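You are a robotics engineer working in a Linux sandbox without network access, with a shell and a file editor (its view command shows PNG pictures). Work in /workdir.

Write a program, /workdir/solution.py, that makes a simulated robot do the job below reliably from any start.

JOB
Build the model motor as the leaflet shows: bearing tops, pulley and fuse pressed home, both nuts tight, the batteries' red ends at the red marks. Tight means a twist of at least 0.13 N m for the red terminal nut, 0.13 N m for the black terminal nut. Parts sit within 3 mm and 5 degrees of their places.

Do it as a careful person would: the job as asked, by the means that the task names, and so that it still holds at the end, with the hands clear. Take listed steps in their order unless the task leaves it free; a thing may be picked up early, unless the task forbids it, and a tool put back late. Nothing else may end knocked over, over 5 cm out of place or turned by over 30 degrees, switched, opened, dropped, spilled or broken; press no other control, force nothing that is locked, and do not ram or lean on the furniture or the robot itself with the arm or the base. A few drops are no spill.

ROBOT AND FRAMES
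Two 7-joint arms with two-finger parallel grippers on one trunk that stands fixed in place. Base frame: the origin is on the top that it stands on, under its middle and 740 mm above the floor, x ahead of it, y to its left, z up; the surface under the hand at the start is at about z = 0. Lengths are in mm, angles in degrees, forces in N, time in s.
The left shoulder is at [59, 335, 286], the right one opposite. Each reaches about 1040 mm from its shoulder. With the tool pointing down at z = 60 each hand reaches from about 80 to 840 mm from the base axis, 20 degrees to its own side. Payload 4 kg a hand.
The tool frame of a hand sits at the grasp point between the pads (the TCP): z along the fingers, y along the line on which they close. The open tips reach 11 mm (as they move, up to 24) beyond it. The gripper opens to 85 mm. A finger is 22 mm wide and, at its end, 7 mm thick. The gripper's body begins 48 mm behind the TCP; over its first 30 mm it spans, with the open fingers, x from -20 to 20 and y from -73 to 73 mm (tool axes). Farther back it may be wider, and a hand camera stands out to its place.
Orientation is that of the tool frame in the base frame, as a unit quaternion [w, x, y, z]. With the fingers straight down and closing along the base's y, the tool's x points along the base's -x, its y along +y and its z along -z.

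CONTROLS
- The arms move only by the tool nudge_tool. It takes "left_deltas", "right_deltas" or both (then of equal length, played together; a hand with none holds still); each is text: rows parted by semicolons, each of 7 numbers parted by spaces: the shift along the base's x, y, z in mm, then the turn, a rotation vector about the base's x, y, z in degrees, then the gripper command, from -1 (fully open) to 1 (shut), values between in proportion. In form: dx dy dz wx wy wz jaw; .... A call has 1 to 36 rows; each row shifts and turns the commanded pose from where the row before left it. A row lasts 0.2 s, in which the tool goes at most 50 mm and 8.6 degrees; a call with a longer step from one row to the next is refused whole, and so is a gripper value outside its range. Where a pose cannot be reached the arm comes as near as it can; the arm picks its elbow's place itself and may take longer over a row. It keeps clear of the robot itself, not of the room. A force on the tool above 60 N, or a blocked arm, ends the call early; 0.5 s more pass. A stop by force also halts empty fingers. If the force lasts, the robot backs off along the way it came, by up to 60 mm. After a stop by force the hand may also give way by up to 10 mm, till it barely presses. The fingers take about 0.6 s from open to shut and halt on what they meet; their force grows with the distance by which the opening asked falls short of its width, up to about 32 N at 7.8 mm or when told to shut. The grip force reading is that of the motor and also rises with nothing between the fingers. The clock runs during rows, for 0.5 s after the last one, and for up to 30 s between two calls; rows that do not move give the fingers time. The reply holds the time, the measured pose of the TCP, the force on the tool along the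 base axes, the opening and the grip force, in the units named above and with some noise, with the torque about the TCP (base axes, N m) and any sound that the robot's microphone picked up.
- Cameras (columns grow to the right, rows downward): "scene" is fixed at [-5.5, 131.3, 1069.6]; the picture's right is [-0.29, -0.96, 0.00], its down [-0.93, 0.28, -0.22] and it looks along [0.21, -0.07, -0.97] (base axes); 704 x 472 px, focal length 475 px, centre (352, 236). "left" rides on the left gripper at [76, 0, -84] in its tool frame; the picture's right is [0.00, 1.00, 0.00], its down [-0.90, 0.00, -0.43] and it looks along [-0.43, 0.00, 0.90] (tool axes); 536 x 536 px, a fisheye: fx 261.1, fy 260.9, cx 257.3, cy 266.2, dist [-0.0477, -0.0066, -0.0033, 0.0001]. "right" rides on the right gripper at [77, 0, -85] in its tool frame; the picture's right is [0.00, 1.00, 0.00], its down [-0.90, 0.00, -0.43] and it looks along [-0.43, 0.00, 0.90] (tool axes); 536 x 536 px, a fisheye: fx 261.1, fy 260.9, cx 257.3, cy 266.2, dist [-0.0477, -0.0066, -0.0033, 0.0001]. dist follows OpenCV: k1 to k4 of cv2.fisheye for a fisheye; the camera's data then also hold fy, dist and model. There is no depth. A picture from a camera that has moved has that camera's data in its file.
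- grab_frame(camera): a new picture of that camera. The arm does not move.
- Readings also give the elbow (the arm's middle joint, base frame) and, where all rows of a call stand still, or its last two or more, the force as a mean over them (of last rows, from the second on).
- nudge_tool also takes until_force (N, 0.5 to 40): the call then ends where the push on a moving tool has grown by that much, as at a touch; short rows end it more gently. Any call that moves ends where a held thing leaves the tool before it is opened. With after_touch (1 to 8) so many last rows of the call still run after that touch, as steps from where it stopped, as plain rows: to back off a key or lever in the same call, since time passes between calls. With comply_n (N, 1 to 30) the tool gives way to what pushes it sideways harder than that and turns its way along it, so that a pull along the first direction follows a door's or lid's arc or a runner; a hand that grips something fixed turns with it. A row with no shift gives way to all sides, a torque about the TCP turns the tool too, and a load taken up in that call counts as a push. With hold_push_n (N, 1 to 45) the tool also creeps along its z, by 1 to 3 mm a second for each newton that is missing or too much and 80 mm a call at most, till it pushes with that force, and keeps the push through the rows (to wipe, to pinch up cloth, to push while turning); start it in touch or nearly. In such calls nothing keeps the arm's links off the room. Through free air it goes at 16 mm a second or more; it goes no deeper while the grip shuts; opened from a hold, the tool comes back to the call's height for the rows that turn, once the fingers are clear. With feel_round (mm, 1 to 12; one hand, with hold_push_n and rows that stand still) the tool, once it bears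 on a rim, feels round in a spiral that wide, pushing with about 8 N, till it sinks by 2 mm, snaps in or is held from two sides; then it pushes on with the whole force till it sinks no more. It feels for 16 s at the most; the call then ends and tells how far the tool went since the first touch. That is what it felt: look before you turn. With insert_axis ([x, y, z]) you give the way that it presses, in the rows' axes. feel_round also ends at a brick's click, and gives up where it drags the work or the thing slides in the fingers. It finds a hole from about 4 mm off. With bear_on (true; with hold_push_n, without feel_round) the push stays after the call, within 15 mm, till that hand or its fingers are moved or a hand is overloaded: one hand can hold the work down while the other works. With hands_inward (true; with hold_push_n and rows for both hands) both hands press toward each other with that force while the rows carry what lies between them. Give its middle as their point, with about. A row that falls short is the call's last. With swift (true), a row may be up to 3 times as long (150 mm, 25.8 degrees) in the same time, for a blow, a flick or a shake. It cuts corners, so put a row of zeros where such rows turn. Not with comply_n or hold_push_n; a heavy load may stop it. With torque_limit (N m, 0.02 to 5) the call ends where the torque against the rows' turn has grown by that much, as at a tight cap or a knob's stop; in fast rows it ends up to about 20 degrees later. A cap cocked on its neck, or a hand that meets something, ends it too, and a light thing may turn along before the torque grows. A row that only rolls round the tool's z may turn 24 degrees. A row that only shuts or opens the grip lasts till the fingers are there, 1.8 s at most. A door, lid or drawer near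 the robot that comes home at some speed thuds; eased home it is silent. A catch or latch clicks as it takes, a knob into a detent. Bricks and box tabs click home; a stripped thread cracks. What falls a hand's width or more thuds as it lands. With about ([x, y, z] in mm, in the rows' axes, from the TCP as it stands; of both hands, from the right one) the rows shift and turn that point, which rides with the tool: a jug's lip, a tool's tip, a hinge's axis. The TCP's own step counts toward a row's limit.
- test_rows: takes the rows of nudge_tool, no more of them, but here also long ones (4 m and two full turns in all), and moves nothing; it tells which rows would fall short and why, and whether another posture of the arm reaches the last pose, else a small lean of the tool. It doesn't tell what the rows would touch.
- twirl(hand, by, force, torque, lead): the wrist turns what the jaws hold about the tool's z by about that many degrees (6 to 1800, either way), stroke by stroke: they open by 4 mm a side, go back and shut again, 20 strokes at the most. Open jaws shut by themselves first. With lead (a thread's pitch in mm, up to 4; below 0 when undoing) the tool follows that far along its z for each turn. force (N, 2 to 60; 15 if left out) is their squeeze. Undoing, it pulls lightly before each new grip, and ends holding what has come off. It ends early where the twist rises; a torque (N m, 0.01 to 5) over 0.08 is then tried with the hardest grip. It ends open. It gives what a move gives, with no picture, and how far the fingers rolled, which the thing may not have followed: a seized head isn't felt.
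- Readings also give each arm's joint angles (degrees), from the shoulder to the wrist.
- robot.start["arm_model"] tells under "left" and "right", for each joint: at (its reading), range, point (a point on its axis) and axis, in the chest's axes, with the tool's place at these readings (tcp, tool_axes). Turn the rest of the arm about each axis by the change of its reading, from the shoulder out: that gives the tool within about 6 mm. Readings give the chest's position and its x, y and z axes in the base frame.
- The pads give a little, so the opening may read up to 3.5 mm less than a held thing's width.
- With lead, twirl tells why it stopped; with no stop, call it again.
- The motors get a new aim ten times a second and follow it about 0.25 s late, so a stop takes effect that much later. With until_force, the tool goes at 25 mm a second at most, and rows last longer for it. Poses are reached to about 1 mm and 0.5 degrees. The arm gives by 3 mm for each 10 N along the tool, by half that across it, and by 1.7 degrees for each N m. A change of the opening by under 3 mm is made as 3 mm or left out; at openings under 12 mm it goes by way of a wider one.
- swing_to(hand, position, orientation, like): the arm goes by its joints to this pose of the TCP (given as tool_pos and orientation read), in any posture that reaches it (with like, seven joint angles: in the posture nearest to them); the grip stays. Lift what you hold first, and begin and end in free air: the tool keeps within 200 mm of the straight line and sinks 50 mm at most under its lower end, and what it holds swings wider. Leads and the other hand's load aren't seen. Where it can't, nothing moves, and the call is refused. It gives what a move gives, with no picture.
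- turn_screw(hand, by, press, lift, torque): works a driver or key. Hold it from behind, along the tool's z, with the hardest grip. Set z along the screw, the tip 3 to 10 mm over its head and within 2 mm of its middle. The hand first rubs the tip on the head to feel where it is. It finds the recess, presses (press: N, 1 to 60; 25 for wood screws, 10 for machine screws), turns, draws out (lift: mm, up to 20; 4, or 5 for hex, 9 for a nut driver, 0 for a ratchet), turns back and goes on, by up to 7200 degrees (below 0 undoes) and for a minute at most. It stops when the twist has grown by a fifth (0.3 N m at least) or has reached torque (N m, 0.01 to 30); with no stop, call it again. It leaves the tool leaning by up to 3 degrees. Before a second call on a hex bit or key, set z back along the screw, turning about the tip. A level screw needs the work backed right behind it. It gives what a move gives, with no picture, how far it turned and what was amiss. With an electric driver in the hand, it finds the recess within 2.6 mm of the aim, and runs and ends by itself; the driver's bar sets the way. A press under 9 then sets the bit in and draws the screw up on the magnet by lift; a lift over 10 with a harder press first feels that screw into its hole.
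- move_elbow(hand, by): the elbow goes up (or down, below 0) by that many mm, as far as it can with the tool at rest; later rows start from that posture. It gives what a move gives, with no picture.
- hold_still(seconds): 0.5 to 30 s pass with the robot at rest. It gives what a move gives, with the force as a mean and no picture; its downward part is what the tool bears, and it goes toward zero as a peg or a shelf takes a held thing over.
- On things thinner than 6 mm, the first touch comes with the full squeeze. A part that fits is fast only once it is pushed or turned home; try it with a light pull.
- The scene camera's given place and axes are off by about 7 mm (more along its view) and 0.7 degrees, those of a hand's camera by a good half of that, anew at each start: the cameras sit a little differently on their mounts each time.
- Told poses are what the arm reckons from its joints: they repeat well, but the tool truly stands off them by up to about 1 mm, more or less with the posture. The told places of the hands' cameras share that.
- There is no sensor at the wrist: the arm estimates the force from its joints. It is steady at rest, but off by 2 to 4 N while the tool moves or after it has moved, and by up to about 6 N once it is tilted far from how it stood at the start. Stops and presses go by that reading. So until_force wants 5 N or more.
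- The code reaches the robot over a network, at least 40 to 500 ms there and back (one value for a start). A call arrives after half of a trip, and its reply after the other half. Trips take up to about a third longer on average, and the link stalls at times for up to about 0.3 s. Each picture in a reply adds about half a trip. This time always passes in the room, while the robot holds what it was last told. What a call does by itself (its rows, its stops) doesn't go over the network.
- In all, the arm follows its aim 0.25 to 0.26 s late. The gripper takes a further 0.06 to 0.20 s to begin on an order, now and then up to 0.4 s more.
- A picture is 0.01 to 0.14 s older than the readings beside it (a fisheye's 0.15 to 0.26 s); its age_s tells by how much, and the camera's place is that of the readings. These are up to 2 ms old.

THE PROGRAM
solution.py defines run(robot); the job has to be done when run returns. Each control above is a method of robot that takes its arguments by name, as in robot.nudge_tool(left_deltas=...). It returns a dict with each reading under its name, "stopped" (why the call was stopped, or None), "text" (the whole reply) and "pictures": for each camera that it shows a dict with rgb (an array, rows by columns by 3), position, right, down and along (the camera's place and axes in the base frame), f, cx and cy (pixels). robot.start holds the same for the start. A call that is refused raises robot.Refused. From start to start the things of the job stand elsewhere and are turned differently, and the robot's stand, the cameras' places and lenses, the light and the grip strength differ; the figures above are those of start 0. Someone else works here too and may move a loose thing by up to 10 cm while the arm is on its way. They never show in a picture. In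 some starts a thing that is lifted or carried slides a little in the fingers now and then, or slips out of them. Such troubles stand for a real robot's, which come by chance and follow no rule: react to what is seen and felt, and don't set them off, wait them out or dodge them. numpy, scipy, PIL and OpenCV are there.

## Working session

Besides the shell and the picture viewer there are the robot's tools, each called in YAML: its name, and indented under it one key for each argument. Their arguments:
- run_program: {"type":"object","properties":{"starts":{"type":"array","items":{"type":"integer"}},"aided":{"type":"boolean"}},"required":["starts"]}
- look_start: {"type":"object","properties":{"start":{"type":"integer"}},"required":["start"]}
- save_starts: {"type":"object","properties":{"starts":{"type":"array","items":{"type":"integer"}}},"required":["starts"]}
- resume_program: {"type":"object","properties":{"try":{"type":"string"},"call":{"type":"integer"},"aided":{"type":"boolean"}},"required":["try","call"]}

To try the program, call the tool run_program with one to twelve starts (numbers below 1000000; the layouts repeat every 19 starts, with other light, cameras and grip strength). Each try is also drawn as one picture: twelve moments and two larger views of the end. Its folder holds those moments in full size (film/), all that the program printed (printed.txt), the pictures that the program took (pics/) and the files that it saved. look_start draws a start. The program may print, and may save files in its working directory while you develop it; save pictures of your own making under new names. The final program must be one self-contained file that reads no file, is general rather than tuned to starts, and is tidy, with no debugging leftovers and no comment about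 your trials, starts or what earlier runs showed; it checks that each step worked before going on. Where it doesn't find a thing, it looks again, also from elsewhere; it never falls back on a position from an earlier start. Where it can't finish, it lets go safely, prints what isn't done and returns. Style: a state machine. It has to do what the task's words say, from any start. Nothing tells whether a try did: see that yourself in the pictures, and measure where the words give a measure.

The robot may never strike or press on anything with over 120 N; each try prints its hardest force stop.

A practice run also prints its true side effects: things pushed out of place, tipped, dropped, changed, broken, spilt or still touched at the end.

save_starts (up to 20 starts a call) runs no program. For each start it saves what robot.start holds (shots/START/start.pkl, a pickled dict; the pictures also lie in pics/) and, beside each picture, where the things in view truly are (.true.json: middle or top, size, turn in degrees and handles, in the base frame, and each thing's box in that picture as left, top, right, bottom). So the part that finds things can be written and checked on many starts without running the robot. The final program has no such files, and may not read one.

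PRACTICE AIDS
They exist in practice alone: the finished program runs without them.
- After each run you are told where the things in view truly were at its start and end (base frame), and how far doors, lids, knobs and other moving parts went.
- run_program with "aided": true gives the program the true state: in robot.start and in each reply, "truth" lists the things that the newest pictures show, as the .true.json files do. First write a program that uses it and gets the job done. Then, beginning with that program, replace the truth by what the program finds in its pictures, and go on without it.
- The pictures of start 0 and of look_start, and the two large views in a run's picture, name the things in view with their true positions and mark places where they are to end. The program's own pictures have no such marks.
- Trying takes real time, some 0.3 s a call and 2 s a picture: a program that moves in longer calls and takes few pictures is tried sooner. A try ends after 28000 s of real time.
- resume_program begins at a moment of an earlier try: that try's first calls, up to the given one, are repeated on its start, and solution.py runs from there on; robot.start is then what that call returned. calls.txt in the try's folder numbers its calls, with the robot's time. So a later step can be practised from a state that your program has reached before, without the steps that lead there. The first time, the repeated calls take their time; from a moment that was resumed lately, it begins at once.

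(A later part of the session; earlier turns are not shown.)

```bash
cd /workdir && wc -l src/*.py && cat src/k_job.py
```

```text
   103 src/a_geom.py
    97 src/b_kin.py
   225 src/c_shape.py
   284 src/d_view.py
   216 src/e_kit.py
   261 src/f_search.py
   187 src/g_arm.py
   203 src/h_room.py
   296 src/i_bench.py
   213 src/j_grasp.py
   553 src/k_job.py
  2638 total


# ---------------------------------------------------------------------------
# The job: a state machine whose states are methods that return the next state
# ---------------------------------------------------------------------------

SURVEYS = [
    [(340, 130), (130, 150), (320, 360), (340, -130), (130, -150), (320, -360), (330, -590), (150, -530)],
    [(430, 270), (230, 260), (160, 480), (400, 0), (430, -270), (220, -270), (230, -470), (430, -500)],
    [(520, 350), (330, 520), (60, 200), (150, 0), (60, -200), (520, -350), (250, -740), (500, -680)],
]
ATTEMPTS, LANDED, THIN = 10, 1.7, 8.0


class Job:
    def __init__(self, robot):
        self.sounds = []
        self.arms = [Arm(robot, name, self.sounds) for name in ("left", "right")]
        self.room = Room(self.arms)
        self.bench = Bench(self.room)
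        self.fast, self.failures, self.hints = set(), Counter(), []
        self.step = self.part = self.plan = self.held = self.last_seen = self.spot = None
        self.sights, self.regrasps = [], Counter()

    def run(self, state):
        while state is not None:
            trace('state', self, state)
            try:
                state = state()
            except Trouble as trouble:
                name = self.step.name if self.step else "looking"
                print(f"{name}: {trouble}")
                trace('TROUBLE', trouble)
                self.failures[name] += 1
                state = self.recover if self.failures[name] < ATTEMPTS else self.finish

    def is_done(self, step):
        return step.name in self.bench.built and (step.finish is None or step.name in self.fast)

    # Finding the kit

    def survey(self):
        """Map the table, find the base, and calibrate both hand cameras on it."""
        bench = self.bench
        bench.views = []
        for places in SURVEYS:
            bench.sweep(places)
            if bench.views:
                self.room.measure(bench.views)
                if bench.find_base(bench.views):
                    break
        else:
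            raise Trouble("the base is not to be seen")
        for arm in sorted(self.arms, key=self.room.is_parked):
            bench.calibrate(arm)
        bench.sweep([p for p in SURVEYS[0] if all(np.hypot(*(v.eye[:2] - p)) > 110 for v in bench.views)])
        self.room.measure(bench.views)
        bench.seek()
        bench.map_ground()
        return self.take_stock

    def take_stock(self):
        """Make sure of every loose part, looking near the hints and then all over for missing ones."""
        bench = self.bench
        if self.step is not None:
            bench.beds = BEDS if self.failures[self.step.name] > 2 else BEDS[:2]
        places = [hint[:2] + by for hint in self.hints for by in ((0, 0), (-50, 50), (40, -60))]
        places += [place for survey in SURVEYS[1:] + SURVEYS[:1] for place in survey]
        for _ in range(50):
            trace('stock', [(p.kind.name, round(p.score, 2), np.round(p.middle)) for p in bench.loose if p.score < SURE], [k.name for k in bench.missing()])
            doubtful = [part for part in bench.loose if part.score < SURE]
            if doubtful:
                bench.examine(doubtful[0])
            elif bench.missing() and places:
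                bench.sweep(places[:3], 220)
                places = places[3:]
            else:
                break
            bench.seek()
        bench.views = []
        return self.choose

    # Taking a part

    def choose(self):
        """Take the next step of the leaflet, and the loose part that suits it best."""
        if "pop" in self.sounds:
            self.fast -= {step.name for step in STEPS if step.finish != "tighten"}
        self.sounds.clear()
        self.step = next((step for step in STEPS if not self.is_done(step)), None)
        if self.step is None:
            return self.inspect
        if self.step.name in self.bench.built:
            return getattr(self, self.step.finish)
        if self.bench.is_pinned(self.step):
            return self.finish
        parts = [part for part in self.bench.loose if part.kind is self.step.kind]
        if not parts:
            self.failures[self.step.name] += 1
            self.bench.decoys = [decoy for decoy in self.bench.decoys if decoy.misses >= 2]
            raise Trouble("the part has not been found")
        plans = [(plan_carry(part.kind, pick_station(self.bench, part), seat_station(self.bench, self.step, part),
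                             self.arms), part) for part in parts]
        self.plan, self.part = min(plans, key=lambda p: (p[0].cost if p[0] else 99) + 3 * p[1].misses
                                   - 200 * self.bench.on_base(p[1].middle))
        return self.sight

    def sight(self):
        """Look at the part with the hand that is to take it, from another side than that hand will hover on.

        If no hand is chosen yet, look from three sides."""
        bench, part, plan, view = self.bench, self.part, self.plan, None
        if plan is not None:
            tool = backed(plan.pick.frame @ plan.grasp, HOVER)
            ray, yaw = unit(part.middle - (tool @ plan.arm.mount)[:3, 3]), heading(tool[:3, 1]) - 90
            rotations = [downward(yaw + a, lean) for a in (0, 30, -30) for lean in (12, 0, 20, 30, -10)]
            view = bench.look_at(part.middle, 165, [plan.arm], [r for r in rotations if slope(r @ SIGHT, ray) > 15])
        self.sights = [view]
        if view is None:
            view = bench.look_at(part.middle, 165, rotations=[downward(yaw, 12) for yaw in range(0, 360, 30)])
            self.sights = bench.look_twice(part.middle, earlier=filter(None, [view]))
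        self.refind()
        return self.prepare

    def refind(self):
        bench, part = self.bench, self.part
        floor, others = bench.floor_at(part.middle), bench.blockers(part)
        found = identify(part.kind, self.sights, part.middle, floor, others, part.frame, part.trust)
        trace('refind', found and (round(found.score, 2), np.round(found.middle, 1), np.round(gap(part.kind.nearest(found.frame, part.frame), part.frame), 1), round(part.kind.foot(found.frame), 1)))
        if found is None or found.score < 0.4:
            bench.loose.remove(part)
            bench.decoys.append(part)
            self.hints = [part.middle]
            raise Trouble("the part is not where it was")
        part.frame = part.kind.nearest(steady(part.kind, self.sights, found.frame, others), part.frame)
        trace('part', part)

    def prepare(self):
        """Plan the carry: straight to the seat, or first to a spot where the part can be taken better."""
        bench, part, step = self.bench, self.part, self.step
        source = pick_station(bench, part, bench.clutter(self.sights[0], part.middle))
        toll = 0.8 + self.regrasps[step.name]
        if toll > ATTEMPTS:
            raise Trouble("no grasp is good enough")
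        self.plan, direct = plan_route(bench, part, source, seat_station(bench, step, part), toll)
        if self.plan is None:
            part.bumps = NOTHING
            raise Trouble("there is no way to take the part")
        self.spot = None if direct else self.plan.place
        trace('plan', self.plan.arm.name, round(self.plan.cost, 2), round(self.plan.width, 1), round(self.plan.pick.opening), [round(slope(-(s.frame @ self.plan.grasp)[:3, 2])) for s in (self.plan.pick, self.plan.place)], np.round(self.plan.grasp[:3, 3], 1), '' if direct else 'STAGE')
        return self.approach

    def approach(self):
        """Hover over the part and measure it from there; plan again if it lies otherwise."""
        part, plan, arm = self.part, self.plan, self.plan.arm
        self.room.rise(arm)
        arm.open_to(FULL_OPENING if plan.pick.opening > 60 else 60)
        self.room.travel(arm, backed(plan.pick.frame @ plan.grasp, HOVER), plan.pick.joints)
        self.sights.append(arm.look())
        self.refind()
        distance, angle = gap(part.kind.nearest(part.frame, plan.pick.frame), plan.pick.frame)
        if max(distance / 3.5, angle / 8) < len(self.sights) / 2:
            return self.pick
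        if len(self.sights) > 5:
            raise Trouble("the pictures do not agree on how the part lies")
        return self.prepare

    def pick(self):
        """Lower the fingers round the part and close them on it."""
        part, plan, arm = self.part, self.plan, self.plan.arm
        frame = part.kind.nearest(part.frame, plan.pick.frame)
        tool = frame @ plan.grasp
        arm.open_to(plan.pick.opening)
        arm.slide(backed(tool, 30))
        if arm.probe(tool, 3.0) or np.ptp(part.cloud[:, 2]) < THIN and arm.probe(shifted(tool, -9 * EZ), 0.8):
            trace('touched', np.round(apply(inverse(tool), arm.tool[:3, 3]), 1), overlap(arm.tool, plan.width, part.cloud), arm.lowest(arm.tool))
            if min(overlap(arm.tool, plan.width, part.cloud), part.cloud[:, 2].max() - arm.lowest(arm.tool)) < 3.2:
                part.bumps = np.vstack([part.bumps, apply(arm.tool, finger_ends(plan.pick.opening))])
                arm.slide(backed(arm.tool, HOVER), 8)
                raise Trouble("a finger met something on its way down")
            arm.nudge([np.r_[EZ, 0, 0, 0]])
        arm.open_to(0)
        trace('closed', arm.width, plan.width, np.round(apply(inverse(tool), arm.tool[:3, 3]), 1))
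        if not plan.width - 4 < arm.width < plan.width + 2:
            self.miss()
        self.held = self.measure_grasp(frame)
        self.bench.loose.remove(part)
        self.hints = [part.middle]
        arm.load = apply(self.held, corners(part.kind.shape.low, part.kind.shape.high))
        trace('inhand', self)
        arm.slide(shifted(arm.tool, 25 * EZ), 6)
        return self.carry if self.spot is None else self.set_down

    def measure_grasp(self, frame):
        """How a part that lay at a frame sits in the hand, from a picture taken before it is lifted."""
        arm, kind = self.plan.arm, self.part.kind
        held, view = inverse(arm.tool) @ frame, arm.look()
        held[1, 3] = inverse(self.plan.grasp)[1, 3]
        found = max((fit(kind.shape, arm.tool @ held, [view], (1.2, 0.3, 0.1, 0.3, 0.3, 0.3), widths,
                         basis=arm.tool[:3, :3]) for widths in ((5, 3.5, 2.5, 1.5), (2.5, 2, 1.5))),
                    key=lambda f: f.support)
        trace('grasp', round(found.support, 2), np.round(apply(inverse(arm.tool) @ found.frame, kind.shape.middle) - apply(held, kind.shape.middle), 2))
        if found.support < 0.3 and not self.part.misses:
            self.miss()
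        return inverse(arm.tool) @ found.frame if found.support > 0.45 else held

    def miss(self):
        """Let go after a grasp that failed; what is missed twice with empty fingers is no part."""
        part, arm = self.part, self.plan.arm
        part.misses += 1 if arm.width < 3 else 0.1
        if arm.width > self.plan.width + 2:
            part.bumps = np.vstack([part.bumps] + [apply(arm.tool, finger_ends(arm.width, back)) for back in (0, 3)])
        arm.open_to(self.plan.pick.opening)
        arm.slide(backed(arm.tool, HOVER), 8)
        if part.misses >= 2:
            self.bench.loose.remove(part)
            self.bench.decoys.append(part)
        raise Trouble("the fingers did not close on the part")

    # Carrying it

    def holds(self):
        return self.held is not None and self.plan.arm.width > 2.5

    def check_hold(self, view, way=-EZ, most=13):
        """Make sure that the part is still held, and note how far it has slid that way in the fingers."""
        arm, kind = self.plan.arm, self.part.kind
        self.hints = [self.hints[0], (self.hints[0] + arm.tool[:3, 3]) / 2, arm.tool[:3, 3]]
        if not self.holds():
            raise Trouble("the part has slipped out of the fingers")
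        before = arm.tool @ self.held
        slides = np.r_[0, 3:most + 1:2]
        fits = [fit(kind.shape, shifted(before, slide * way), [view], (0.3, 0.3, 1 if slide else 0.3, 0.3, 0.3, 0.3),
                    (2.5, 2, 1.5), self.bench.blockers()) for slide in slides]
        merits = [f.support * (0.3 + np.mean(colouring(f) + [0.5])) for f in fits]
        best = fits[np.argmax(merits * (1 - 0.05 * np.sqrt(slides)))]
        slide = (apply(best.frame, kind.shape.middle) - apply(before, kind.shape.middle)) @ way
        trace('hold', ' '.join(f'{f.support:.2f}' for f in fits), round(slide, 1))
        if best.support > 0.42 and slide > 1.8:
            self.held = inverse(arm.tool) @ shifted(before, slide * way)
            arm.load = apply(self.held, corners(kind.shape.low, kind.shape.high))
        trace('inhand', self)

    def seated(self):
        """The tool's pose with the held part in its seat."""
        goal, kind = self.bench.goal(self.step), self.step.kind
        if kind.round_axis is not None:
            goal = kind.spun(goal, (self.plan.arm.tool @ self.held)[:3, 1])
        return goal @ inverse(self.held)

    def observe(self):
        """Measure the held part and the base in one picture; tells whether the base is still there."""
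        arm = self.plan.arm
        view = arm.look()
        self.check_hold(view)
        return self.bench.track_base([view], [(self.step.kind.shape, arm.tool @ self.held, 1.0)])

    def stand_at(self, station):
        """Where the hand, holding the part as it does, best stands at a station; None if nowhere."""
        arm, grasp = self.plan.arm, inverse(self.held)
        bearing = Bearing(grasp[:3, :3], self.plan.width, grasp[None, :3, 3], np.zeros(1))
        found = station.stands(bearing, [arm], np.inf).get(arm)
        return found and found[1][0]

    def carry(self):
        """Take the part over its seat and line it up."""
        arm, step, plan = self.plan.arm, self.step, self.plan
        hover = shifted(plan.place.frame @ plan.grasp, -self.bench.way(step) * (step.depth + 7))
        self.room.travel(arm, self.room.raised(arm, hover), plan.place.joints)
        if not self.observe():
            self.bench.regain_base()
            raise Trouble("the base has been moved")
        arm.slide(shifted(self.seated(), -self.bench.way(step) * (step.depth + 8)), 12)
        return self.insert

    def set_down(self):
        """Stand the held part on a free spot, to take it again from there."""
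        bench, part, arm = self.bench, self.part, self.plan.arm
        stations = (table_station(bench, part, lying(part.kind, rest, spot), floor) for floor in (-1, -20)
                    for rest in part.kind.stands + [part.frame[:3, :3]] for spot in bench.free_spots(part, 6))
        stand, self.spot = self.spot or next(filter(None, map(self.stand_at, stations)), None), None
        if stand is None:
            raise Trouble("there is no free spot to set the part down")
        self.regrasps[self.step.name] += 1
        self.room.travel(arm, self.room.raised(arm, stand.frame @ inverse(self.held)), stand.joints)
        self.check_hold(arm.look())
        tool = stand.frame @ inverse(self.held)
        arm.slide(shifted(tool, 22 * EZ))
        arm.probe(shifted(tool, -4 * EZ))
        part.frame = arm.tool @ self.held
        trace('set', part.kind.foot(part.frame))
        bench.loose.append(Part(part.kind, shifted(part.frame, -part.kind.foot(part.frame) * EZ), trust=1.15))
        self.let_go(stand.opening)
        return self.choose

    def let_go(self, opening):
        arm = self.plan.arm
        arm.open_to(opening)
        arm.load, self.held, self.hints = NOTHING, None, []
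        with suppress(Trouble):
            arm.slide(backed(arm.tool, 25), 6)

    # Putting it in place

    def insert(self):
        """Slide the part in, feeling for the opening if it lands on the rim."""
        arm, step, way = self.plan.arm, self.step, self.bench.way(self.step)
        if not self.observe():
            raise Trouble("the base is not to be seen")
        arm.slide(shifted(self.seated(), -way * (step.depth + 3)), 2)
        trace('lined', np.round(arm.tool[:3, 3] - self.seated()[:3, 3] + way * (step.depth + 3), 2))
        self.sounds.clear()
        methods = {PULLEY: self.thread_on, RED_NUT: self.start_nut, BLACK_NUT: self.start_nut, FUSE: self.plug_in}
        if not methods.get(step.kind, self.lower_in)(arm, way):
            arm.slide(shifted(arm.tool, -way * (step.depth + 8)), 3)
            raise Trouble("the part would not go in")
        if "snap" in self.sounds:
            self.fast.add(step.name)
        self.last_seen = arm.tool @ self.held
        self.bench.built[step.name] = step.seat
        self.let_go(max(self.plan.place.opening, arm.width))
        return self.verify

    def shortfall(self, expected):
        """How far the held part is from its seat; if that is not as expected, it may have slid."""
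        arm, way = self.plan.arm, self.bench.way(self.step)
        excess = (self.seated() - arm.tool)[:3, 3] @ way - expected
        if not -3 < excess < LANDED or not self.holds():
            self.check_hold(arm.look(), -EZ * np.sign(excess), abs(excess) + 1)
        trace('short', round((self.seated() - arm.tool)[:3, 3] @ way, 1), 'of', self.step.depth, np.round((arm.tool - self.seated())[:2, 3], 2))
        return (self.seated() - arm.tool)[:3, 3] @ way

    def lower_in(self, arm, way):
        step = self.step
        arm.probe(shifted(self.seated(), way * (-step.drop or 3)), 1.5)
        short = self.shortfall(step.drop)
        for spiral, enough in ((2.5, step.drop + LANDED), (4, max(step.depth - 3.5, step.drop + LANDED))):
            if short > enough and "snap" not in self.sounds:
                arm.nudge([np.zeros(6)] * 3, hold_push_n=PRESS if step.finish else 8, feel_round=spiral,
                          insert_axis=way.tolist())
                short = self.shortfall(step.drop)
        if "snap" in self.sounds:
            return True
        if not -4 < short < max(min(step.depth - 3, 7), step.drop + LANDED):
            return False
        if step.finish == "press":
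            arm.probe(shifted(arm.tool, 24 * way), force=PRESS)
        return True

    def thread_on(self, arm, way):
        """Slide the pulley over the shaft's end with a push too light to move the base."""
        step, bend = self.step, np.zeros(3)
        across = np.array([np.cross(way, EZ), EZ])
        for offset in ((0, 0), (0, 0), (0, 1), (0, -1), (1, 0), (-1, 0), (0, 2), (0, -2), (1.5, 1.5), (-1.5, 1.5),
                       (1.5, -1.5), (-1.5, -1.5)):
            line = shifted(self.seated(), bend + offset @ across)
            arm.slide(shifted(line, -way * (step.depth + 3)), 2)
            arm.probe(shifted(line, -way * step.drop))
            miss = arm.tool[:3, 3] - line[:3, 3]
            trace('short', round(-miss @ way, 1), 'of', step.depth, offset, np.round(across @ miss, 2))
            if -miss @ way < 5.5:
                return True
            if self.shortfall(0) < step.depth - 2.5:
                bend += offset @ across + miss - way * (miss @ way)
        return False

    def plug_in(self, arm, way):
        """Push the fuse down over its slot, and then beside that, till it snaps in; a second push makes it stay."""
        step, closing = self.step, arm.tool[:3, 1]
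        across = np.array([np.cross(closing, way), closing])
        for offset in ((0, 0), (1.7, 0), (-1.7, 0), (0, 1.5), (0, -1.5), (3.4, 0), (-3.4, 0)):
            line = shifted(self.seated(), offset @ across)
            arm.slide(shifted(line, -way * (step.depth + 6)), 2)
            arm.probe(shifted(line, 18 * way), force=PRESS)
            trace('pushed', offset, np.round((arm.tool[:3, 3] - self.seated()[:3, 3]) @ self.bench.base.frame[:3, :3], 2), self.sounds)
            if "snap" in self.sounds:
                arm.probe(shifted(arm.tool, 24 * way), force=PRESS)
                del self.sounds[:-1]
                return True
            arm.slide(shifted(arm.tool, way * ((line - arm.tool)[:3, 3] @ way - step.depth - 6)), 2)
            self.check_hold(arm.look())
        return False

    def start_nut(self, arm, way):
        """Stand the nut on its stud and give it its first turn; one that finds no thread is upside down."""
        arm.probe(shifted(self.seated(), way))
        short = self.shortfall(self.step.depth)
        if short < 1:
            middle = pose(self.part.kind.shape.middle)
            flip = middle @ pose(rotation=ON_HEAD) @ inverse(middle)
            self.held, self.part.frame = self.held @ flip, self.part.frame @ flip
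        if not 1 <= short < self.step.depth + 6:
            return False
        arm.twirl(360)
        return True

    def verify(self):
        """See from two sides, and in doubt from two more, that the step's part is in its seat."""
        bench, step = self.bench, self.step
        part, views = bench.placed(step), []
        top = np.array([*part.middle[:2], part.cloud[:, 2].max()])
        for _ in range(2):
            views = bench.look_twice(top, 160, views, bench.blockers(step)[1:] if top[2] < 50 else None)
            if not bench.track_base(views):
                bench.regain_base()
            seated, found = bench.check(step, views, self.last_seen, self.is_done(step))
            if seated:
                return self.choose
        self.unbuild()
        if is_borne_out(found):
            bench.loose.append(Part(step.kind, found.frame, SURE))
        raise Trouble("the part is not in its seat")

    def unbuild(self):
        """Count the step's part as missing, and likely to lie near its seat."""
        self.hints = [self.bench.placed(self.step).middle]
        del self.bench.built[self.step.name]
        self.fast.discard(self.step.name)

    # Making it fast

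    def bring_hand(self, stances, width):
        """Bring the handiest hand over the best of some tool poses, given in the base's frame."""
        bench, options = self.bench, []
        tools = [bench.base.frame @ stance for stance in stances]
        obstacles = bench.obstacles(tools[0][:3, 3], 230, self.step)
        clear = [min(hand_clearance(shifted(tool, z * EZ), width, obstacles) for z in (0, 15)) for tool in tools]
        for arm in self.arms:
            options += [(cost + self.room.is_parked(arm) / 2 - min(room, 6) / 3, arm, stance, joints)
                        for stance, room, joints, cost in zip(stances, clear, *self.room.postures(arm, tools))
                        if room > 0.5 and np.isfinite(cost)]
        if not options:
            raise Trouble("no hand can get at the part")
        _, arm, stance, joints = min(options, key=lambda option: option[0])
        self.room.rise(arm)
        arm.open_to(max(width, 60))
        self.room.travel(arm, self.room.raised(arm, bench.base.frame @ stance), joints)
        if not bench.track_base([arm.look()]):
            bench.regain_base()
            raise Trouble("the base has been moved")
        arm.open_to(width)
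        self.last_seen = bench.goal(self.step)
        return arm, bench.base.frame @ stance

    def press(self):
        """Press the part home with the tips of the shut fingers."""
        step = self.step
        place = [*self.bench.built[step.name][:2, 3], step.seat[2, 3] + step.kind.shape.high[2] + fingertip(0)]
        arm, tool = self.bring_hand([pose(place, downward(yaw)) for yaw in range(0, 360, 30)], 0)
        arm.slide(shifted(tool, 10 * EZ), 12)
        pressed = arm.probe(shifted(tool, -18 * EZ), force=PRESS)
        trace('pressed', pressed, arm.tool[2, 3] - tool[2, 3])
        arm.slide(shifted(tool, 25 * EZ), 8)
        if not pressed:
            self.unbuild()
            raise Trouble("the fingertips met nothing")
        self.fast.add(step.name)
        return self.verify

    def pinch(self):
        """Squeeze the pulley home against the end of the commutator, so that the posts bear no load."""
        x, y, _ = apply(self.bench.built["armature"], (46.2 + HUB_SPAN / 2, 0, 0))
        stances = [pose((x, y + side * (PAD_HALF_WIDTH + 5.3), AXIS_Z - 7 + fingertip(HUB_SPAN)), downward(yaw))
                   for side in BOTH for yaw in (90, 270)]
        arm, tool = self.bring_hand(stances, HUB_SPAN + 14)
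        outward = unit(np.cross(self.bench.way(self.step), EZ))
        outward *= np.sign(outward @ (tool[:3, 3] - self.last_seen[:3, 3]))
        for aside in (0, 0.8, 1.6):
            arm.slide(shifted(tool, 28 * EZ + aside * outward), 12)
            arm.probe(shifted(tool, aside * outward), 2.0)
            trace('pinch', aside, arm.tool[2, 3] - tool[2, 3], (arm.tool[:3, 3] - tool[:3, 3]) @ outward)
            if arm.tool[2, 3] < tool[2, 3] + 3:
                arm.open_to(HUB_SPAN - 9)
                break
        span = arm.width
        trace('span', span)
        arm.open_to(HUB_SPAN + 14)
        arm.slide(shifted(arm.tool, 35 * EZ), 8)
        if "snap" not in self.sounds and abs(span - HUB_SPAN) > 0.8:
            self.failures[self.step.name] += 1
        else:
            self.fast.add(self.step.name)
        if self.failures[self.step.name] >= ATTEMPTS:
            raise Trouble("the pulley would not go home")
        return self.verify

    def tighten(self):
        """Run the nut down till it resists, and again to prove that it turns no further."""
        step = self.step
        place = [*step.seat[:2, 3], step.seat[2, 3] + 4.5 + fingertip(18)]
        arm, tool = self.bring_hand([pose(place, downward(yaw)) for yaw in range(0, 360, 30)], 28)
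        arm.slide(shifted(tool, 22 * EZ), 12)
        arm.probe(tool, 2.0)
        for _ in range(6 if arm.tool[2, 3] < tool[2, 3] + 4 else 0):
            rolled, resisted = arm.twirl(1800)
            if resisted and rolled < 20:
                self.fast.add(step.name)
                break
        arm.slide(shifted(arm.tool, 30 * EZ), 8)
        if step.name not in self.fast:
            self.failures[step.name] += 2
        if self.failures[step.name] >= ATTEMPTS:
            raise Trouble("the nut would not come tight")
        return self.verify

    # Troubles and the end

    def recover(self):
        """Lift the hands clear; go on with a part that is still held, else take stock again."""
        if self.held is not None and not self.holds():
            self.plan.arm.load, self.held = NOTHING, None
            self.regrasps.clear()
        for arm in self.arms:
            self.room.rise(arm)
        if not all(arm.calibrated for arm in self.arms):
            return self.survey
        if self.held is None:
            return self.take_stock
        return self.set_down

    def inspect(self):
        """Look the whole motor over; any step that is found amiss is taken up again."""
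        bench, views = self.bench, []
        for _ in range(4):
            views += filter(None, [bench.look_at(bench.base.middle, 200, rotations=ALL_ROUND, unlike=views)])
        if not views or not bench.track_base(views):
            bench.regain_base()
            raise Trouble("the base has been moved")
        for step in STEPS:
            self.step, self.last_seen = step, bench.placed(step).frame
            if not bench.check(step, views, self.last_seen, True)[0]:
                self.verify()
        return self.finish

    def finish(self):
        """Let go of anything still held, take the hands away, and say what is not done."""
        with suppress(Trouble):
            if self.holds():
                self.set_down()
        for arm in self.arms:
            with suppress(Trouble):
                if len(arm.load):
                    arm.probe(shifted(arm.tool, -EZ * (arm.lowest(arm.tool) + 3)), 8)
                    self.let_go(min(self.plan.width + 10, FULL_OPENING))
            with suppress(Trouble):
                self.room.park(arm)
        undone = [step.name for step in STEPS if not self.is_done(step)]
        print("Not done: " + ", ".join(undone) if undone else "The motor is built.")


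def run(robot):
    job = Job(robot)
    job.run(job.survey)
```

```bash
cd /workdir && cat src/g_arm.py src/h_room.py
```

```text
# ---------------------------------------------------------------------------
# The hands and arms
# ---------------------------------------------------------------------------

class Trouble(Exception):
    """A move or a check has failed; the state machine decides what to do about it."""


class Refusal(Trouble):
    """The robot would not make a move, and nothing has moved."""


class Overreach(Trouble):
    """The arm could not follow a move to its end."""


FULL_OPENING = 85.0
PAD_LENGTH, PAD_HALF_WIDTH = 37.5, 11.0
TOUCH, PRESS = 6.0, 28.0
TIGHT, PITCH = 0.19, 1.0
NOTHING = np.zeros((0, 3))

# Spheres (x, y, z, radius) that hold a hand and its wrist, in the tool frame.
HAND_SPHERES = np.array(
    [(0, s * y, z, r) for s in BOTH for y, z, r in ((18, 8, 22), (38, -30, 28), (48, -70, 28))]
    + [(0, 0, -80, 42), (-44, 0, -105, 28), (82, 0, -100, 32), (58, 20, -160, 36), (58, -20, -160, 36)]
    + [(0, 0, z, 48) for z in (-130, -175, -220, -265, -310)], float)


def fingertip(width):
    """How far the fingertips reach beyond the TCP at a given opening."""
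    return np.sqrt(55 ** 2 - ((width - 13) / 2) ** 2) - 30.9


@lru_cache(None)
def hand_boxes(width):
    """Low and high corners of the boxes that hold the half of a hand on the tool's +y side."""
    tip, y = fingertip(width), width / 2
    return np.array([
        [(-11, y, tip - PAD_LENGTH), (11, y + 7.5, tip)],
        [(-11, y, tip - 40), (11, y + 13, tip - 7)],
        [(-14, y, tip - 55), (14, y + 20, tip - 38)],
        [(-14.5, y, tip - 60), (14.5, y + 32, tip - 44)],
        [(-20, y, -50), (20, y / 2 + 51, tip - 56)],
        [(-21, 0, -97), (21, 75, -48)],
        [(-42, 0, -190), (42, 44, -94)],
        [(-61, 0, -130), (-30, 23, -78)],
        [(40, 0, -132), (108, 25, -73)],
        [(35, 0, -192), (92, 48, -122)]])


@lru_cache(None)
def hand_shape(width):
    """The part of a hand that its own camera sees."""
    return Shape([Box((a[0], b[0]), (s * a[1], s * b[1]), (a[2], b[2]), "hand")
                  for a, b in hand_boxes(width)[:6] for s in BOTH])


@lru_cache(None)
def hand_corners(width):
    half = np.vstack([corners(*box) for box in hand_boxes(width)])
    return np.vstack([half, half * (1, -1, 1)])


def hand_clearance(tool, width, points):
    """The least distance between the hand and any of the points."""
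    local = apply(inverse(tool), points)
    local[:, 1] = np.abs(local[:, 1])
    least = np.inf
    for low, high in hand_boxes(width):
        out = np.maximum(low - local, local - high)
        least = min(least, np.maximum(np.maximum(out[:, 0], out[:, 1]), out[:, 2]).min(initial=np.inf))
    return least


def finger_ends(width, back=0.0):
    """Points across both fingers, a distance back from their tips."""
    return np.array([(x, side * (width / 2 + y), fingertip(width) - back)
                     for x in (-9, 0, 9) for y in (1, 6) for side in BOTH])


def overlap(tool, width, points):
    """How far the pads reach over the faces of a part of that width, given by points on it."""
    x, y, z = apply(inverse(tool), points).T
    return fingertip(width) - z[(np.abs(x) < PAD_HALF_WIDTH) & (np.abs(y) > width / 2 - 1.5)].min(initial=np.inf)


def tool_pose(reply, name):
    w, *vector = reply[name + "_orientation"]
    return pose(reply[name + "_tool_pos"], Rotation.from_quat([*vector, w]).as_matrix())


class Arm:
    """One arm with its hand and camera: its latest readings and its plain moves."""

    def __init__(self, robot, name, sounds):
        start = robot.start
        chest = pose(start["chest position"], Rotation.from_matrix(np.array(start["chest axes"]).T).as_matrix())
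        self.robot, self.name, self.lens, self.sounds = robot, name, Lens(), sounds
        self.kinematics = Kinematics(start["arm_model"][name], chest)
        self.side = np.sign(self.kinematics.shoulder[1])
        self.mount = inverse(tool_pose(start, name)) @ camera_pose(start["pictures"][name])
        self.jaw = -1.0
        self.load, self.calibrated = NOTHING, False
        self.read(start)

    def read(self, reply):
        self.tool = tool_pose(reply, self.name)
        self.joints = np.array(reply[self.name + "_joint angles"], float)
        self.width = float(reply[self.name + "_gripper_width"])
        self.sounds += [sound.strip() for sound in str(reply.get("heard") or "").split(",") if sound]
        trace('read', reply)
        return reply

    def call(self, control, **arguments):
        try:
            return self.read(getattr(self.robot, control)(**arguments))
        except self.robot.Refused as refusal:
            raise Refusal(f"{control} was refused: {refusal}") from None

    def spheres(self, joints):
        """Centres, for each row of joint angles, and radii of spheres that hold the arm and hand."""
        tools, points, _ = self.kinematics.forward(joints)
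        hand = HAND_SPHERES[:, :3] @ tools[:, :3, :3].transpose(0, 2, 1) + tools[:, None, :3, 3]
        links = [points[:, a, None] + np.linspace(0.25, 1, 5)[:, None] * (points[:, b] - points[:, a])[:, None]
                 for a, b in ((5, 3), (3, 1))]
        return np.concatenate([hand, *links], 1), np.r_[HAND_SPHERES[:, 3], np.full(10, 55.0)]

    def lowest(self, tool):
        """Height of the lowest point of the hand and its load."""
        return apply(tool, np.vstack([hand_corners(30), self.load]))[:, 2].min()

    def nudge(self, steps, **options):
        """Play rows of six numbers each, with the grip as it is."""
        rows = "; ".join(" ".join(f"{v:.3f}" for v in (*step, self.jaw)) for step in steps)
        return self.call("nudge_tool", **{self.name + "_deltas": rows}, **options)

    def steps_to(self, goal, pace, start=None):
        start = self.tool if start is None else start
        distance, angle = gap(start, goal)
        count = int(min(max(distance / pace + 0.8, angle / 7 + 1), 34))
        return [np.r_[goal[:3, 3] - start[:3, 3], rotvec(goal[:3, :3] @ start[:3, :3].T)] / count] * count

    def slide(self, goal, pace=24.0):
        """Go straight to a pose through free air."""
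        reply = self.nudge(self.steps_to(goal, pace))
        if not reply["stopped"] and 1.5 < gap(self.tool, goal)[0] < 12:
            reply = self.nudge(self.steps_to(goal, pace))
        self.check_arrival(reply, goal)

    def check_arrival(self, reply, goal):
        distance, angle = gap(self.tool, goal)
        if reply["stopped"]:
            raise Trouble(f"the {self.name} arm was {reply['stopped']}")
        if distance > 6 or angle > 4:
            raise Overreach(f"the {self.name} arm fell {distance:.0f} mm short")

    def probe(self, goal, pace=1.2, force=TOUCH):
        """Go slowly toward a pose; tells whether something was touched on the way."""
        return self.nudge(self.steps_to(goal, pace), until_force=force)["stopped"] is not None

    def swing(self, goal, joints):
        x, y, z, w = Rotation.from_matrix(goal[:3, :3]).as_quat()
        reply = self.call("swing_to", hand=self.name, position=goal[:3, 3].tolist(),
                          orientation=[float(v) for v in (w, x, y, z)], like=joints.tolist())
        self.check_arrival(reply, goal)

    def open_to(self, width):
        jaw = float(np.clip(1 - 2 * width / FULL_OPENING, -1, 1))
        if jaw != self.jaw:
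            self.jaw = jaw
            self.nudge([np.zeros(6)])

    def twirl(self, angle):
        """Screw a nut down by an angle; tells how far the fingers rolled and whether it resisted."""
        reply = self.call("twirl", hand=self.name, by=angle, force=15, torque=TIGHT, lead=PITCH)
        trace('twirl', reply.get("fingers rolled"), reply["stopped"], self.tool[:3, 3], self.width)
        self.jaw = 1 - 2 * self.width / FULL_OPENING
        return abs(reply.get("fingers rolled", 0.0)), "torque asked" in str(reply["stopped"])

    def look(self):
        self.call("hold_still", seconds=0.5)
        picture = self.robot.grab_frame(camera=self.name)["pictures"][self.name]
        self.tool = camera_pose(picture) @ inverse(self.mount)
        return View(picture, self.lens, [(hand_shape(round(self.width)), self.tool, 1.0)])


# ---------------------------------------------------------------------------
# Finding postures and ways that keep clear of the room
# ---------------------------------------------------------------------------

SWIVELS = np.array([0, 20, -20, 40, -40, 65, -65])
TRAVEL_HEIGHT, OWN_SPACE = 115.0, 570.0
LEAFLET_HALF, LEAFLET_LEAN = 210.0, 24.0
MAST = np.array([(-0.2 * z, 0, z, 55 if z < 100 else 27) for z in range(20, 700, 45)], float)
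SIGHT = turn(EY, -12) @ EZ


class Room:
    """The large obstacles: the table, the leaflet, the camera mast and the arms themselves."""

    def __init__(self, arms):
        self.arms = arms
        self.leaflet, self.leaflet_half = pose((445, 0, 0), turn(EY, LEAFLET_LEAN)), 1000.0
        self.sides, self.back = [-OWN_SPACE, OWN_SPACE], 620.0
        pedestals = [(*arm.kinematics.shoulder[:2], z, 50) for arm in arms for z in range(0, 300, 35)]
        self.fixed = np.vstack([MAST, pedestals])
        self.unreached = {arm: np.zeros((0, 7)) for arm in arms}

    def measure(self, views):
        """Find the table's edges and the leaflet's foot in the pictures."""
        grid = Grid((80, -1000), (760, 1000), 4)
        table, weights = grid.mosaic(views, 0, lambda v: v.likeness("table"))
        plain = cv2.morphologyEx(((table > 0.6) & (weights > 1e-3)).astype(np.uint8), cv2.MORPH_OPEN, np.ones((3, 3)))
        ys, xs = grid.places[0, plain.sum(0) > 12, 1], grid.places[plain.sum(1) > 12, 0, 0]
        if len(xs) and len(ys):
            self.sides = [min(ys[0] + 15, -OWN_SPACE), max(ys[-1] - 15, OWN_SPACE)]
            self.back = max(xs[-1] - 15, self.back)
        paper = grid.mosaic(views, 0, lambda v: v.likeness("cream"))[0] - table
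        best, kernel = 0.6, Grid((-80, -260), (80, 260), grid.cell)
        for yaw in range(-12, 13):
            across, along, _ = np.moveaxis(kernel.points(0) @ turn(EZ, yaw), 2, 0)
            sheet = (across > 0) & (across < 20) & (np.abs(along) < LEAFLET_HALF)
            around = (np.abs(across) < 20) & (np.abs(along) < LEAFLET_HALF + 30) & ~sheet
            match = cv2.filter2D(paper, -1, sheet / sheet.sum() - around / around.sum())
            match[(grid.places[..., 0] < 400) | (grid.places[..., 0] > self.back - 60)] = 0
            if match.max() > best:
                best, foot = match.max(), grid.points(0).reshape(-1, 3)[match.argmax()]
                self.leaflet = pose(foot, turn(EZ, yaw) @ turn(EY, LEAFLET_LEAN))
                self.leaflet_half = LEAFLET_HALF + 15

    def leeway(self, points):
        """How far points are from the leaflet and the walls."""
        local = apply(inverse(self.leaflet), points)
        leaflet = np.maximum(-local[..., 0], np.abs(local[..., 1]) - self.leaflet_half)
        walls_apart = np.minimum(points[..., 1] - self.sides[0], self.sides[1] - points[..., 1])
        return np.minimum(np.minimum(leaflet, walls_apart), self.back - points[..., 0])

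    def other(self, arm):
        return self.arms[1 - self.arms.index(arm)]

    @lru_cache(None)
    def parked(self, arm):
        """Tool pose and joint angles of an arm that waits at its side."""
        out = OWN_SPACE - 100 - abs(arm.kinematics.shoulder[1])
        place = arm.kinematics.shoulder * (1, 1, 0) + (np.sqrt(300 ** 2 - out ** 2), out * arm.side, 330)
        tool = pose(place, downward(180))
        return tool, arm.kinematics.postures(tool, 0)[0]

    def clearance(self, arm, joints, other_joints=None):
        """For each row of joint angles, the least distance to the large obstacles."""
        other = self.other(arm)
        centres, radii = arm.spheres(joints)
        theirs, their_radii = other.spheres(self.parked(other)[1] if other_joints is None else other_joints)
        least = np.minimum((self.leeway(centres) - radii).min(1), (centres[:, 13:, 2] - radii[13:] - 40).min(1))
        for mine, balls in ((slice(None, -5), self.fixed), (slice(None), np.column_stack([theirs[0], their_radii]))):
            distances = cdist(centres[:, mine].reshape(-1, 3), balls[:, :3]) - balls[:, 3]
            least = np.minimum(least, (distances.min(1).reshape(len(centres), -1) - radii[mine]).min(1))
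        return least

    def strain(self, arm, joints, other_joints=None):
        """A cost for postures near a joint's limit or an obstacle, with a straight elbow or wrist, with
        the wrist bent back and aside, behind the mast, or like one to which no way was found; inf if unusable."""
        slack = arm.kinematics.slack(joints).min(1)
        clear = self.clearance(arm, joints, other_joints)
        cost = (2 * np.maximum(1 - slack / 15, 0) + np.maximum(1 - clear / 40, 0) * 2
                + np.maximum(1 - np.abs(joints[:, [1, 5]]).max(1) / 25, 0)
                + np.maximum(1 - np.abs(joints[:, 5]) / 15, 0) * 0.7 + np.maximum(1 - joints[:, 3] / 45, 0) * 4
                + (joints[:, 5] < 10) * np.maximum(np.abs(joints[:, 4]) - 50, 0) / 25
                + np.maximum(joints[:, 0] - 105, 0) / 10
                + 4 * (cdist(joints, self.unreached[arm], "chebyshev") < 30).sum(1))
        return np.where((slack > 3) & (clear > 6), cost, np.inf)

    def raised(self, arm, tool):
        return shifted(tool, EZ * max(TRAVEL_HEIGHT - arm.lowest(tool), 0))

    def postures(self, arm, tools, other_joints=None):
        """For each tool pose the best joint angles and their cost; the way up from it counts too."""
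        highs = np.repeat([self.raised(arm, tool) for tool in tools], len(SWIVELS), 0)
        swivels = np.tile(SWIVELS, len(tools))
        joints = arm.kinematics.postures(np.repeat(tools, len(SWIVELS), 0), swivels)
        cost = np.full(len(joints), np.inf)
        good = np.flatnonzero(np.isfinite(joints).all(1))
        if len(good):
            cost[good] = self.strain(arm, joints[good], other_joints) + np.abs(swivels[good]) / 90
            good = np.flatnonzero(np.isfinite(cost))
        if len(good):
            high, error = arm.kinematics.follow(joints[good], highs[good], 4)
            cost[good] += np.where(error < 1, 0.3 * self.strain(arm, high, other_joints), np.inf)
        best = cost.reshape(len(tools), -1).argmin(1) + np.arange(len(tools)) * len(SWIVELS)
        return joints[best], cost[best]

    def can_back(self, arm, joints, tool, distance):
        """Whether the arm, in about this posture, reaches a pose and one further back along the fingers."""
        joints, error = arm.kinematics.follow([joints, joints], [tool, backed(tool, distance)], 4)
        return error.max() < 1 and np.isfinite(self.strain(arm, joints)).all()

    def swing_is_clear(self, arm, start, end):
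        path = np.linspace(start, end, 25)
        tools = arm.kinematics.forward(path)[0]
        places = tools[:, :3, 3]
        clear = self.clearance(arm, path, self.other(arm).joints)
        at_ends = clear[[0, -1]].min()
        return (min(arm.lowest(tool) for tool in tools) > TRAVEL_HEIGHT - 15
                and clear.min() > min(18, at_ends - 0.3 * abs(at_ends) - 1)
                and places[:, 2].min() > places[[0, -1], 2].min() - 40
                and np.linalg.norm(places - np.linspace(places[0], places[-1], 25), axis=1).max() < 180)

    def ways(self, arm, start, end):
        """Chains of postures that lead from start to end, the shorter ones first."""
        yield [end]
        if start[5] < 0:
            for lift in (10, 0, 18, 25, 35):
                yield [start + (0, -lift, 0, 0, 0, 22 - start[5], 0), end]
        tools = arm.kinematics.forward([start, end])[0]
        middle = arm.kinematics.forward((start + end) / 2)[0][0]
        places = [middle[:3, 3], tools[:, :3, 3].mean(0), *tools[:, :3, 3],
                  arm.kinematics.shoulder + (280, -60 * arm.side, -80)]
        for rise, place, rotation in itertools.product((40, 120, 220), places, (middle, tools[0], tools[1])):
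            via, cost = self.postures(arm, [pose(place + EZ * rise, rotation[:3, :3])], self.other(arm).joints)
            if np.isfinite(cost[0]):
                yield [via[0], end]
        chance, folded = np.random.default_rng(0), np.array([0, -1, 0, 1, 0, 0, 0])
        for spread in np.linspace(5, 40, 400):
            vias = np.linspace(start, end, 6)[[1, 4]] + spread * (chance.normal(size=(2, 7)) + folded)
            if (self.strain(arm, vias, self.other(arm).joints) < 1.5).all():
                yield [*vias, end]

    def swing(self, arm, joints):
        """Swing from where the arm is in free air to a posture in free air; failing that, from nearer home."""
        for _ in range(3):
            start = arm.joints
            clear = (way for way in self.ways(arm, start, joints)
                     if all(self.swing_is_clear(arm, a, b) for a, b in zip([arm.joints] + way, way)))
            for way in itertools.islice(clear, 5):
                with suppress(Refusal):
                    for via in way:
                        arm.swing(arm.kinematics.forward(via)[0][0], via)
                    return
            if np.abs(arm.joints - start).max() > 5 or not self.draw_back(arm):
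                break
        self.unreached[arm] = np.vstack([self.unreached[arm], joints])
        raise Refusal(f"there is no free way for the {arm.name} arm")

    def draw_back(self, arm):
        """Slide a raised hand a little way toward its parking place; tells whether there was room to."""
        way = self.parked(arm)[0][:3, 3] - arm.tool[:3, 3]
        tool = self.raised(arm, shifted(arm.tool, 60 * unit(way) + 20 * EZ))
        joints, error = arm.kinematics.follow(arm.joints, tool, 5)
        free = error[0] < 1 and np.isfinite(self.strain(arm, joints, self.other(arm).joints)[0])
        trace('draw back', free)
        if free:
            arm.slide(tool)
        return free

    def rise(self, arm):
        """Lift a hand to the travel height; where its joints give out, the tool is turned more upright."""
        for share in (0, 0.4, 1):
            with suppress(Overreach):
                if arm.lowest(arm.tool) < TRAVEL_HEIGHT - 2:
                    arm.slide(self.raised(arm, uprighted(arm.tool, share)))
                return
        raise Trouble(f"the {arm.name} hand cannot be lifted")

    def is_parked(self, arm):
        return gap(arm.tool, self.parked(arm)[0])[0] < 10

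    def park(self, arm):
        if not self.is_parked(arm):
            self.rise(arm)
            self.swing(arm, self.parked(arm)[1])

    def travel(self, arm, tool, joints, alone=True):
        """Up, across and down to a tool pose, with the other arm out of the way."""
        if alone:
            self.park(self.other(arm))
        self.rise(arm)
        self.swing(arm, arm.kinematics.follow(joints, self.raised(arm, tool), 5)[0][0])
        if arm.lowest(tool) < TRAVEL_HEIGHT - 2:
            arm.slide(tool)

    def viewpoints(self, arm, point, distance, rotations):
        """(cost, tool pose, joint angles) for each way to look at a point, the cheapest first."""
        tools = [pose(point - rotation @ (distance * SIGHT + arm.mount[:3, 3]), rotation) for rotation in rotations]
        joints, costs = self.postures(arm, tools)
        found = [(cost + np.abs(q - arm.joints).max() / 150 + slope(-tool[:3, :3] @ SIGHT) / 20, tool, q)
                 for cost, tool, q in zip(costs, tools, joints) if np.isfinite(cost)]
        return sorted(found, key=lambda entry: entry[0])
```

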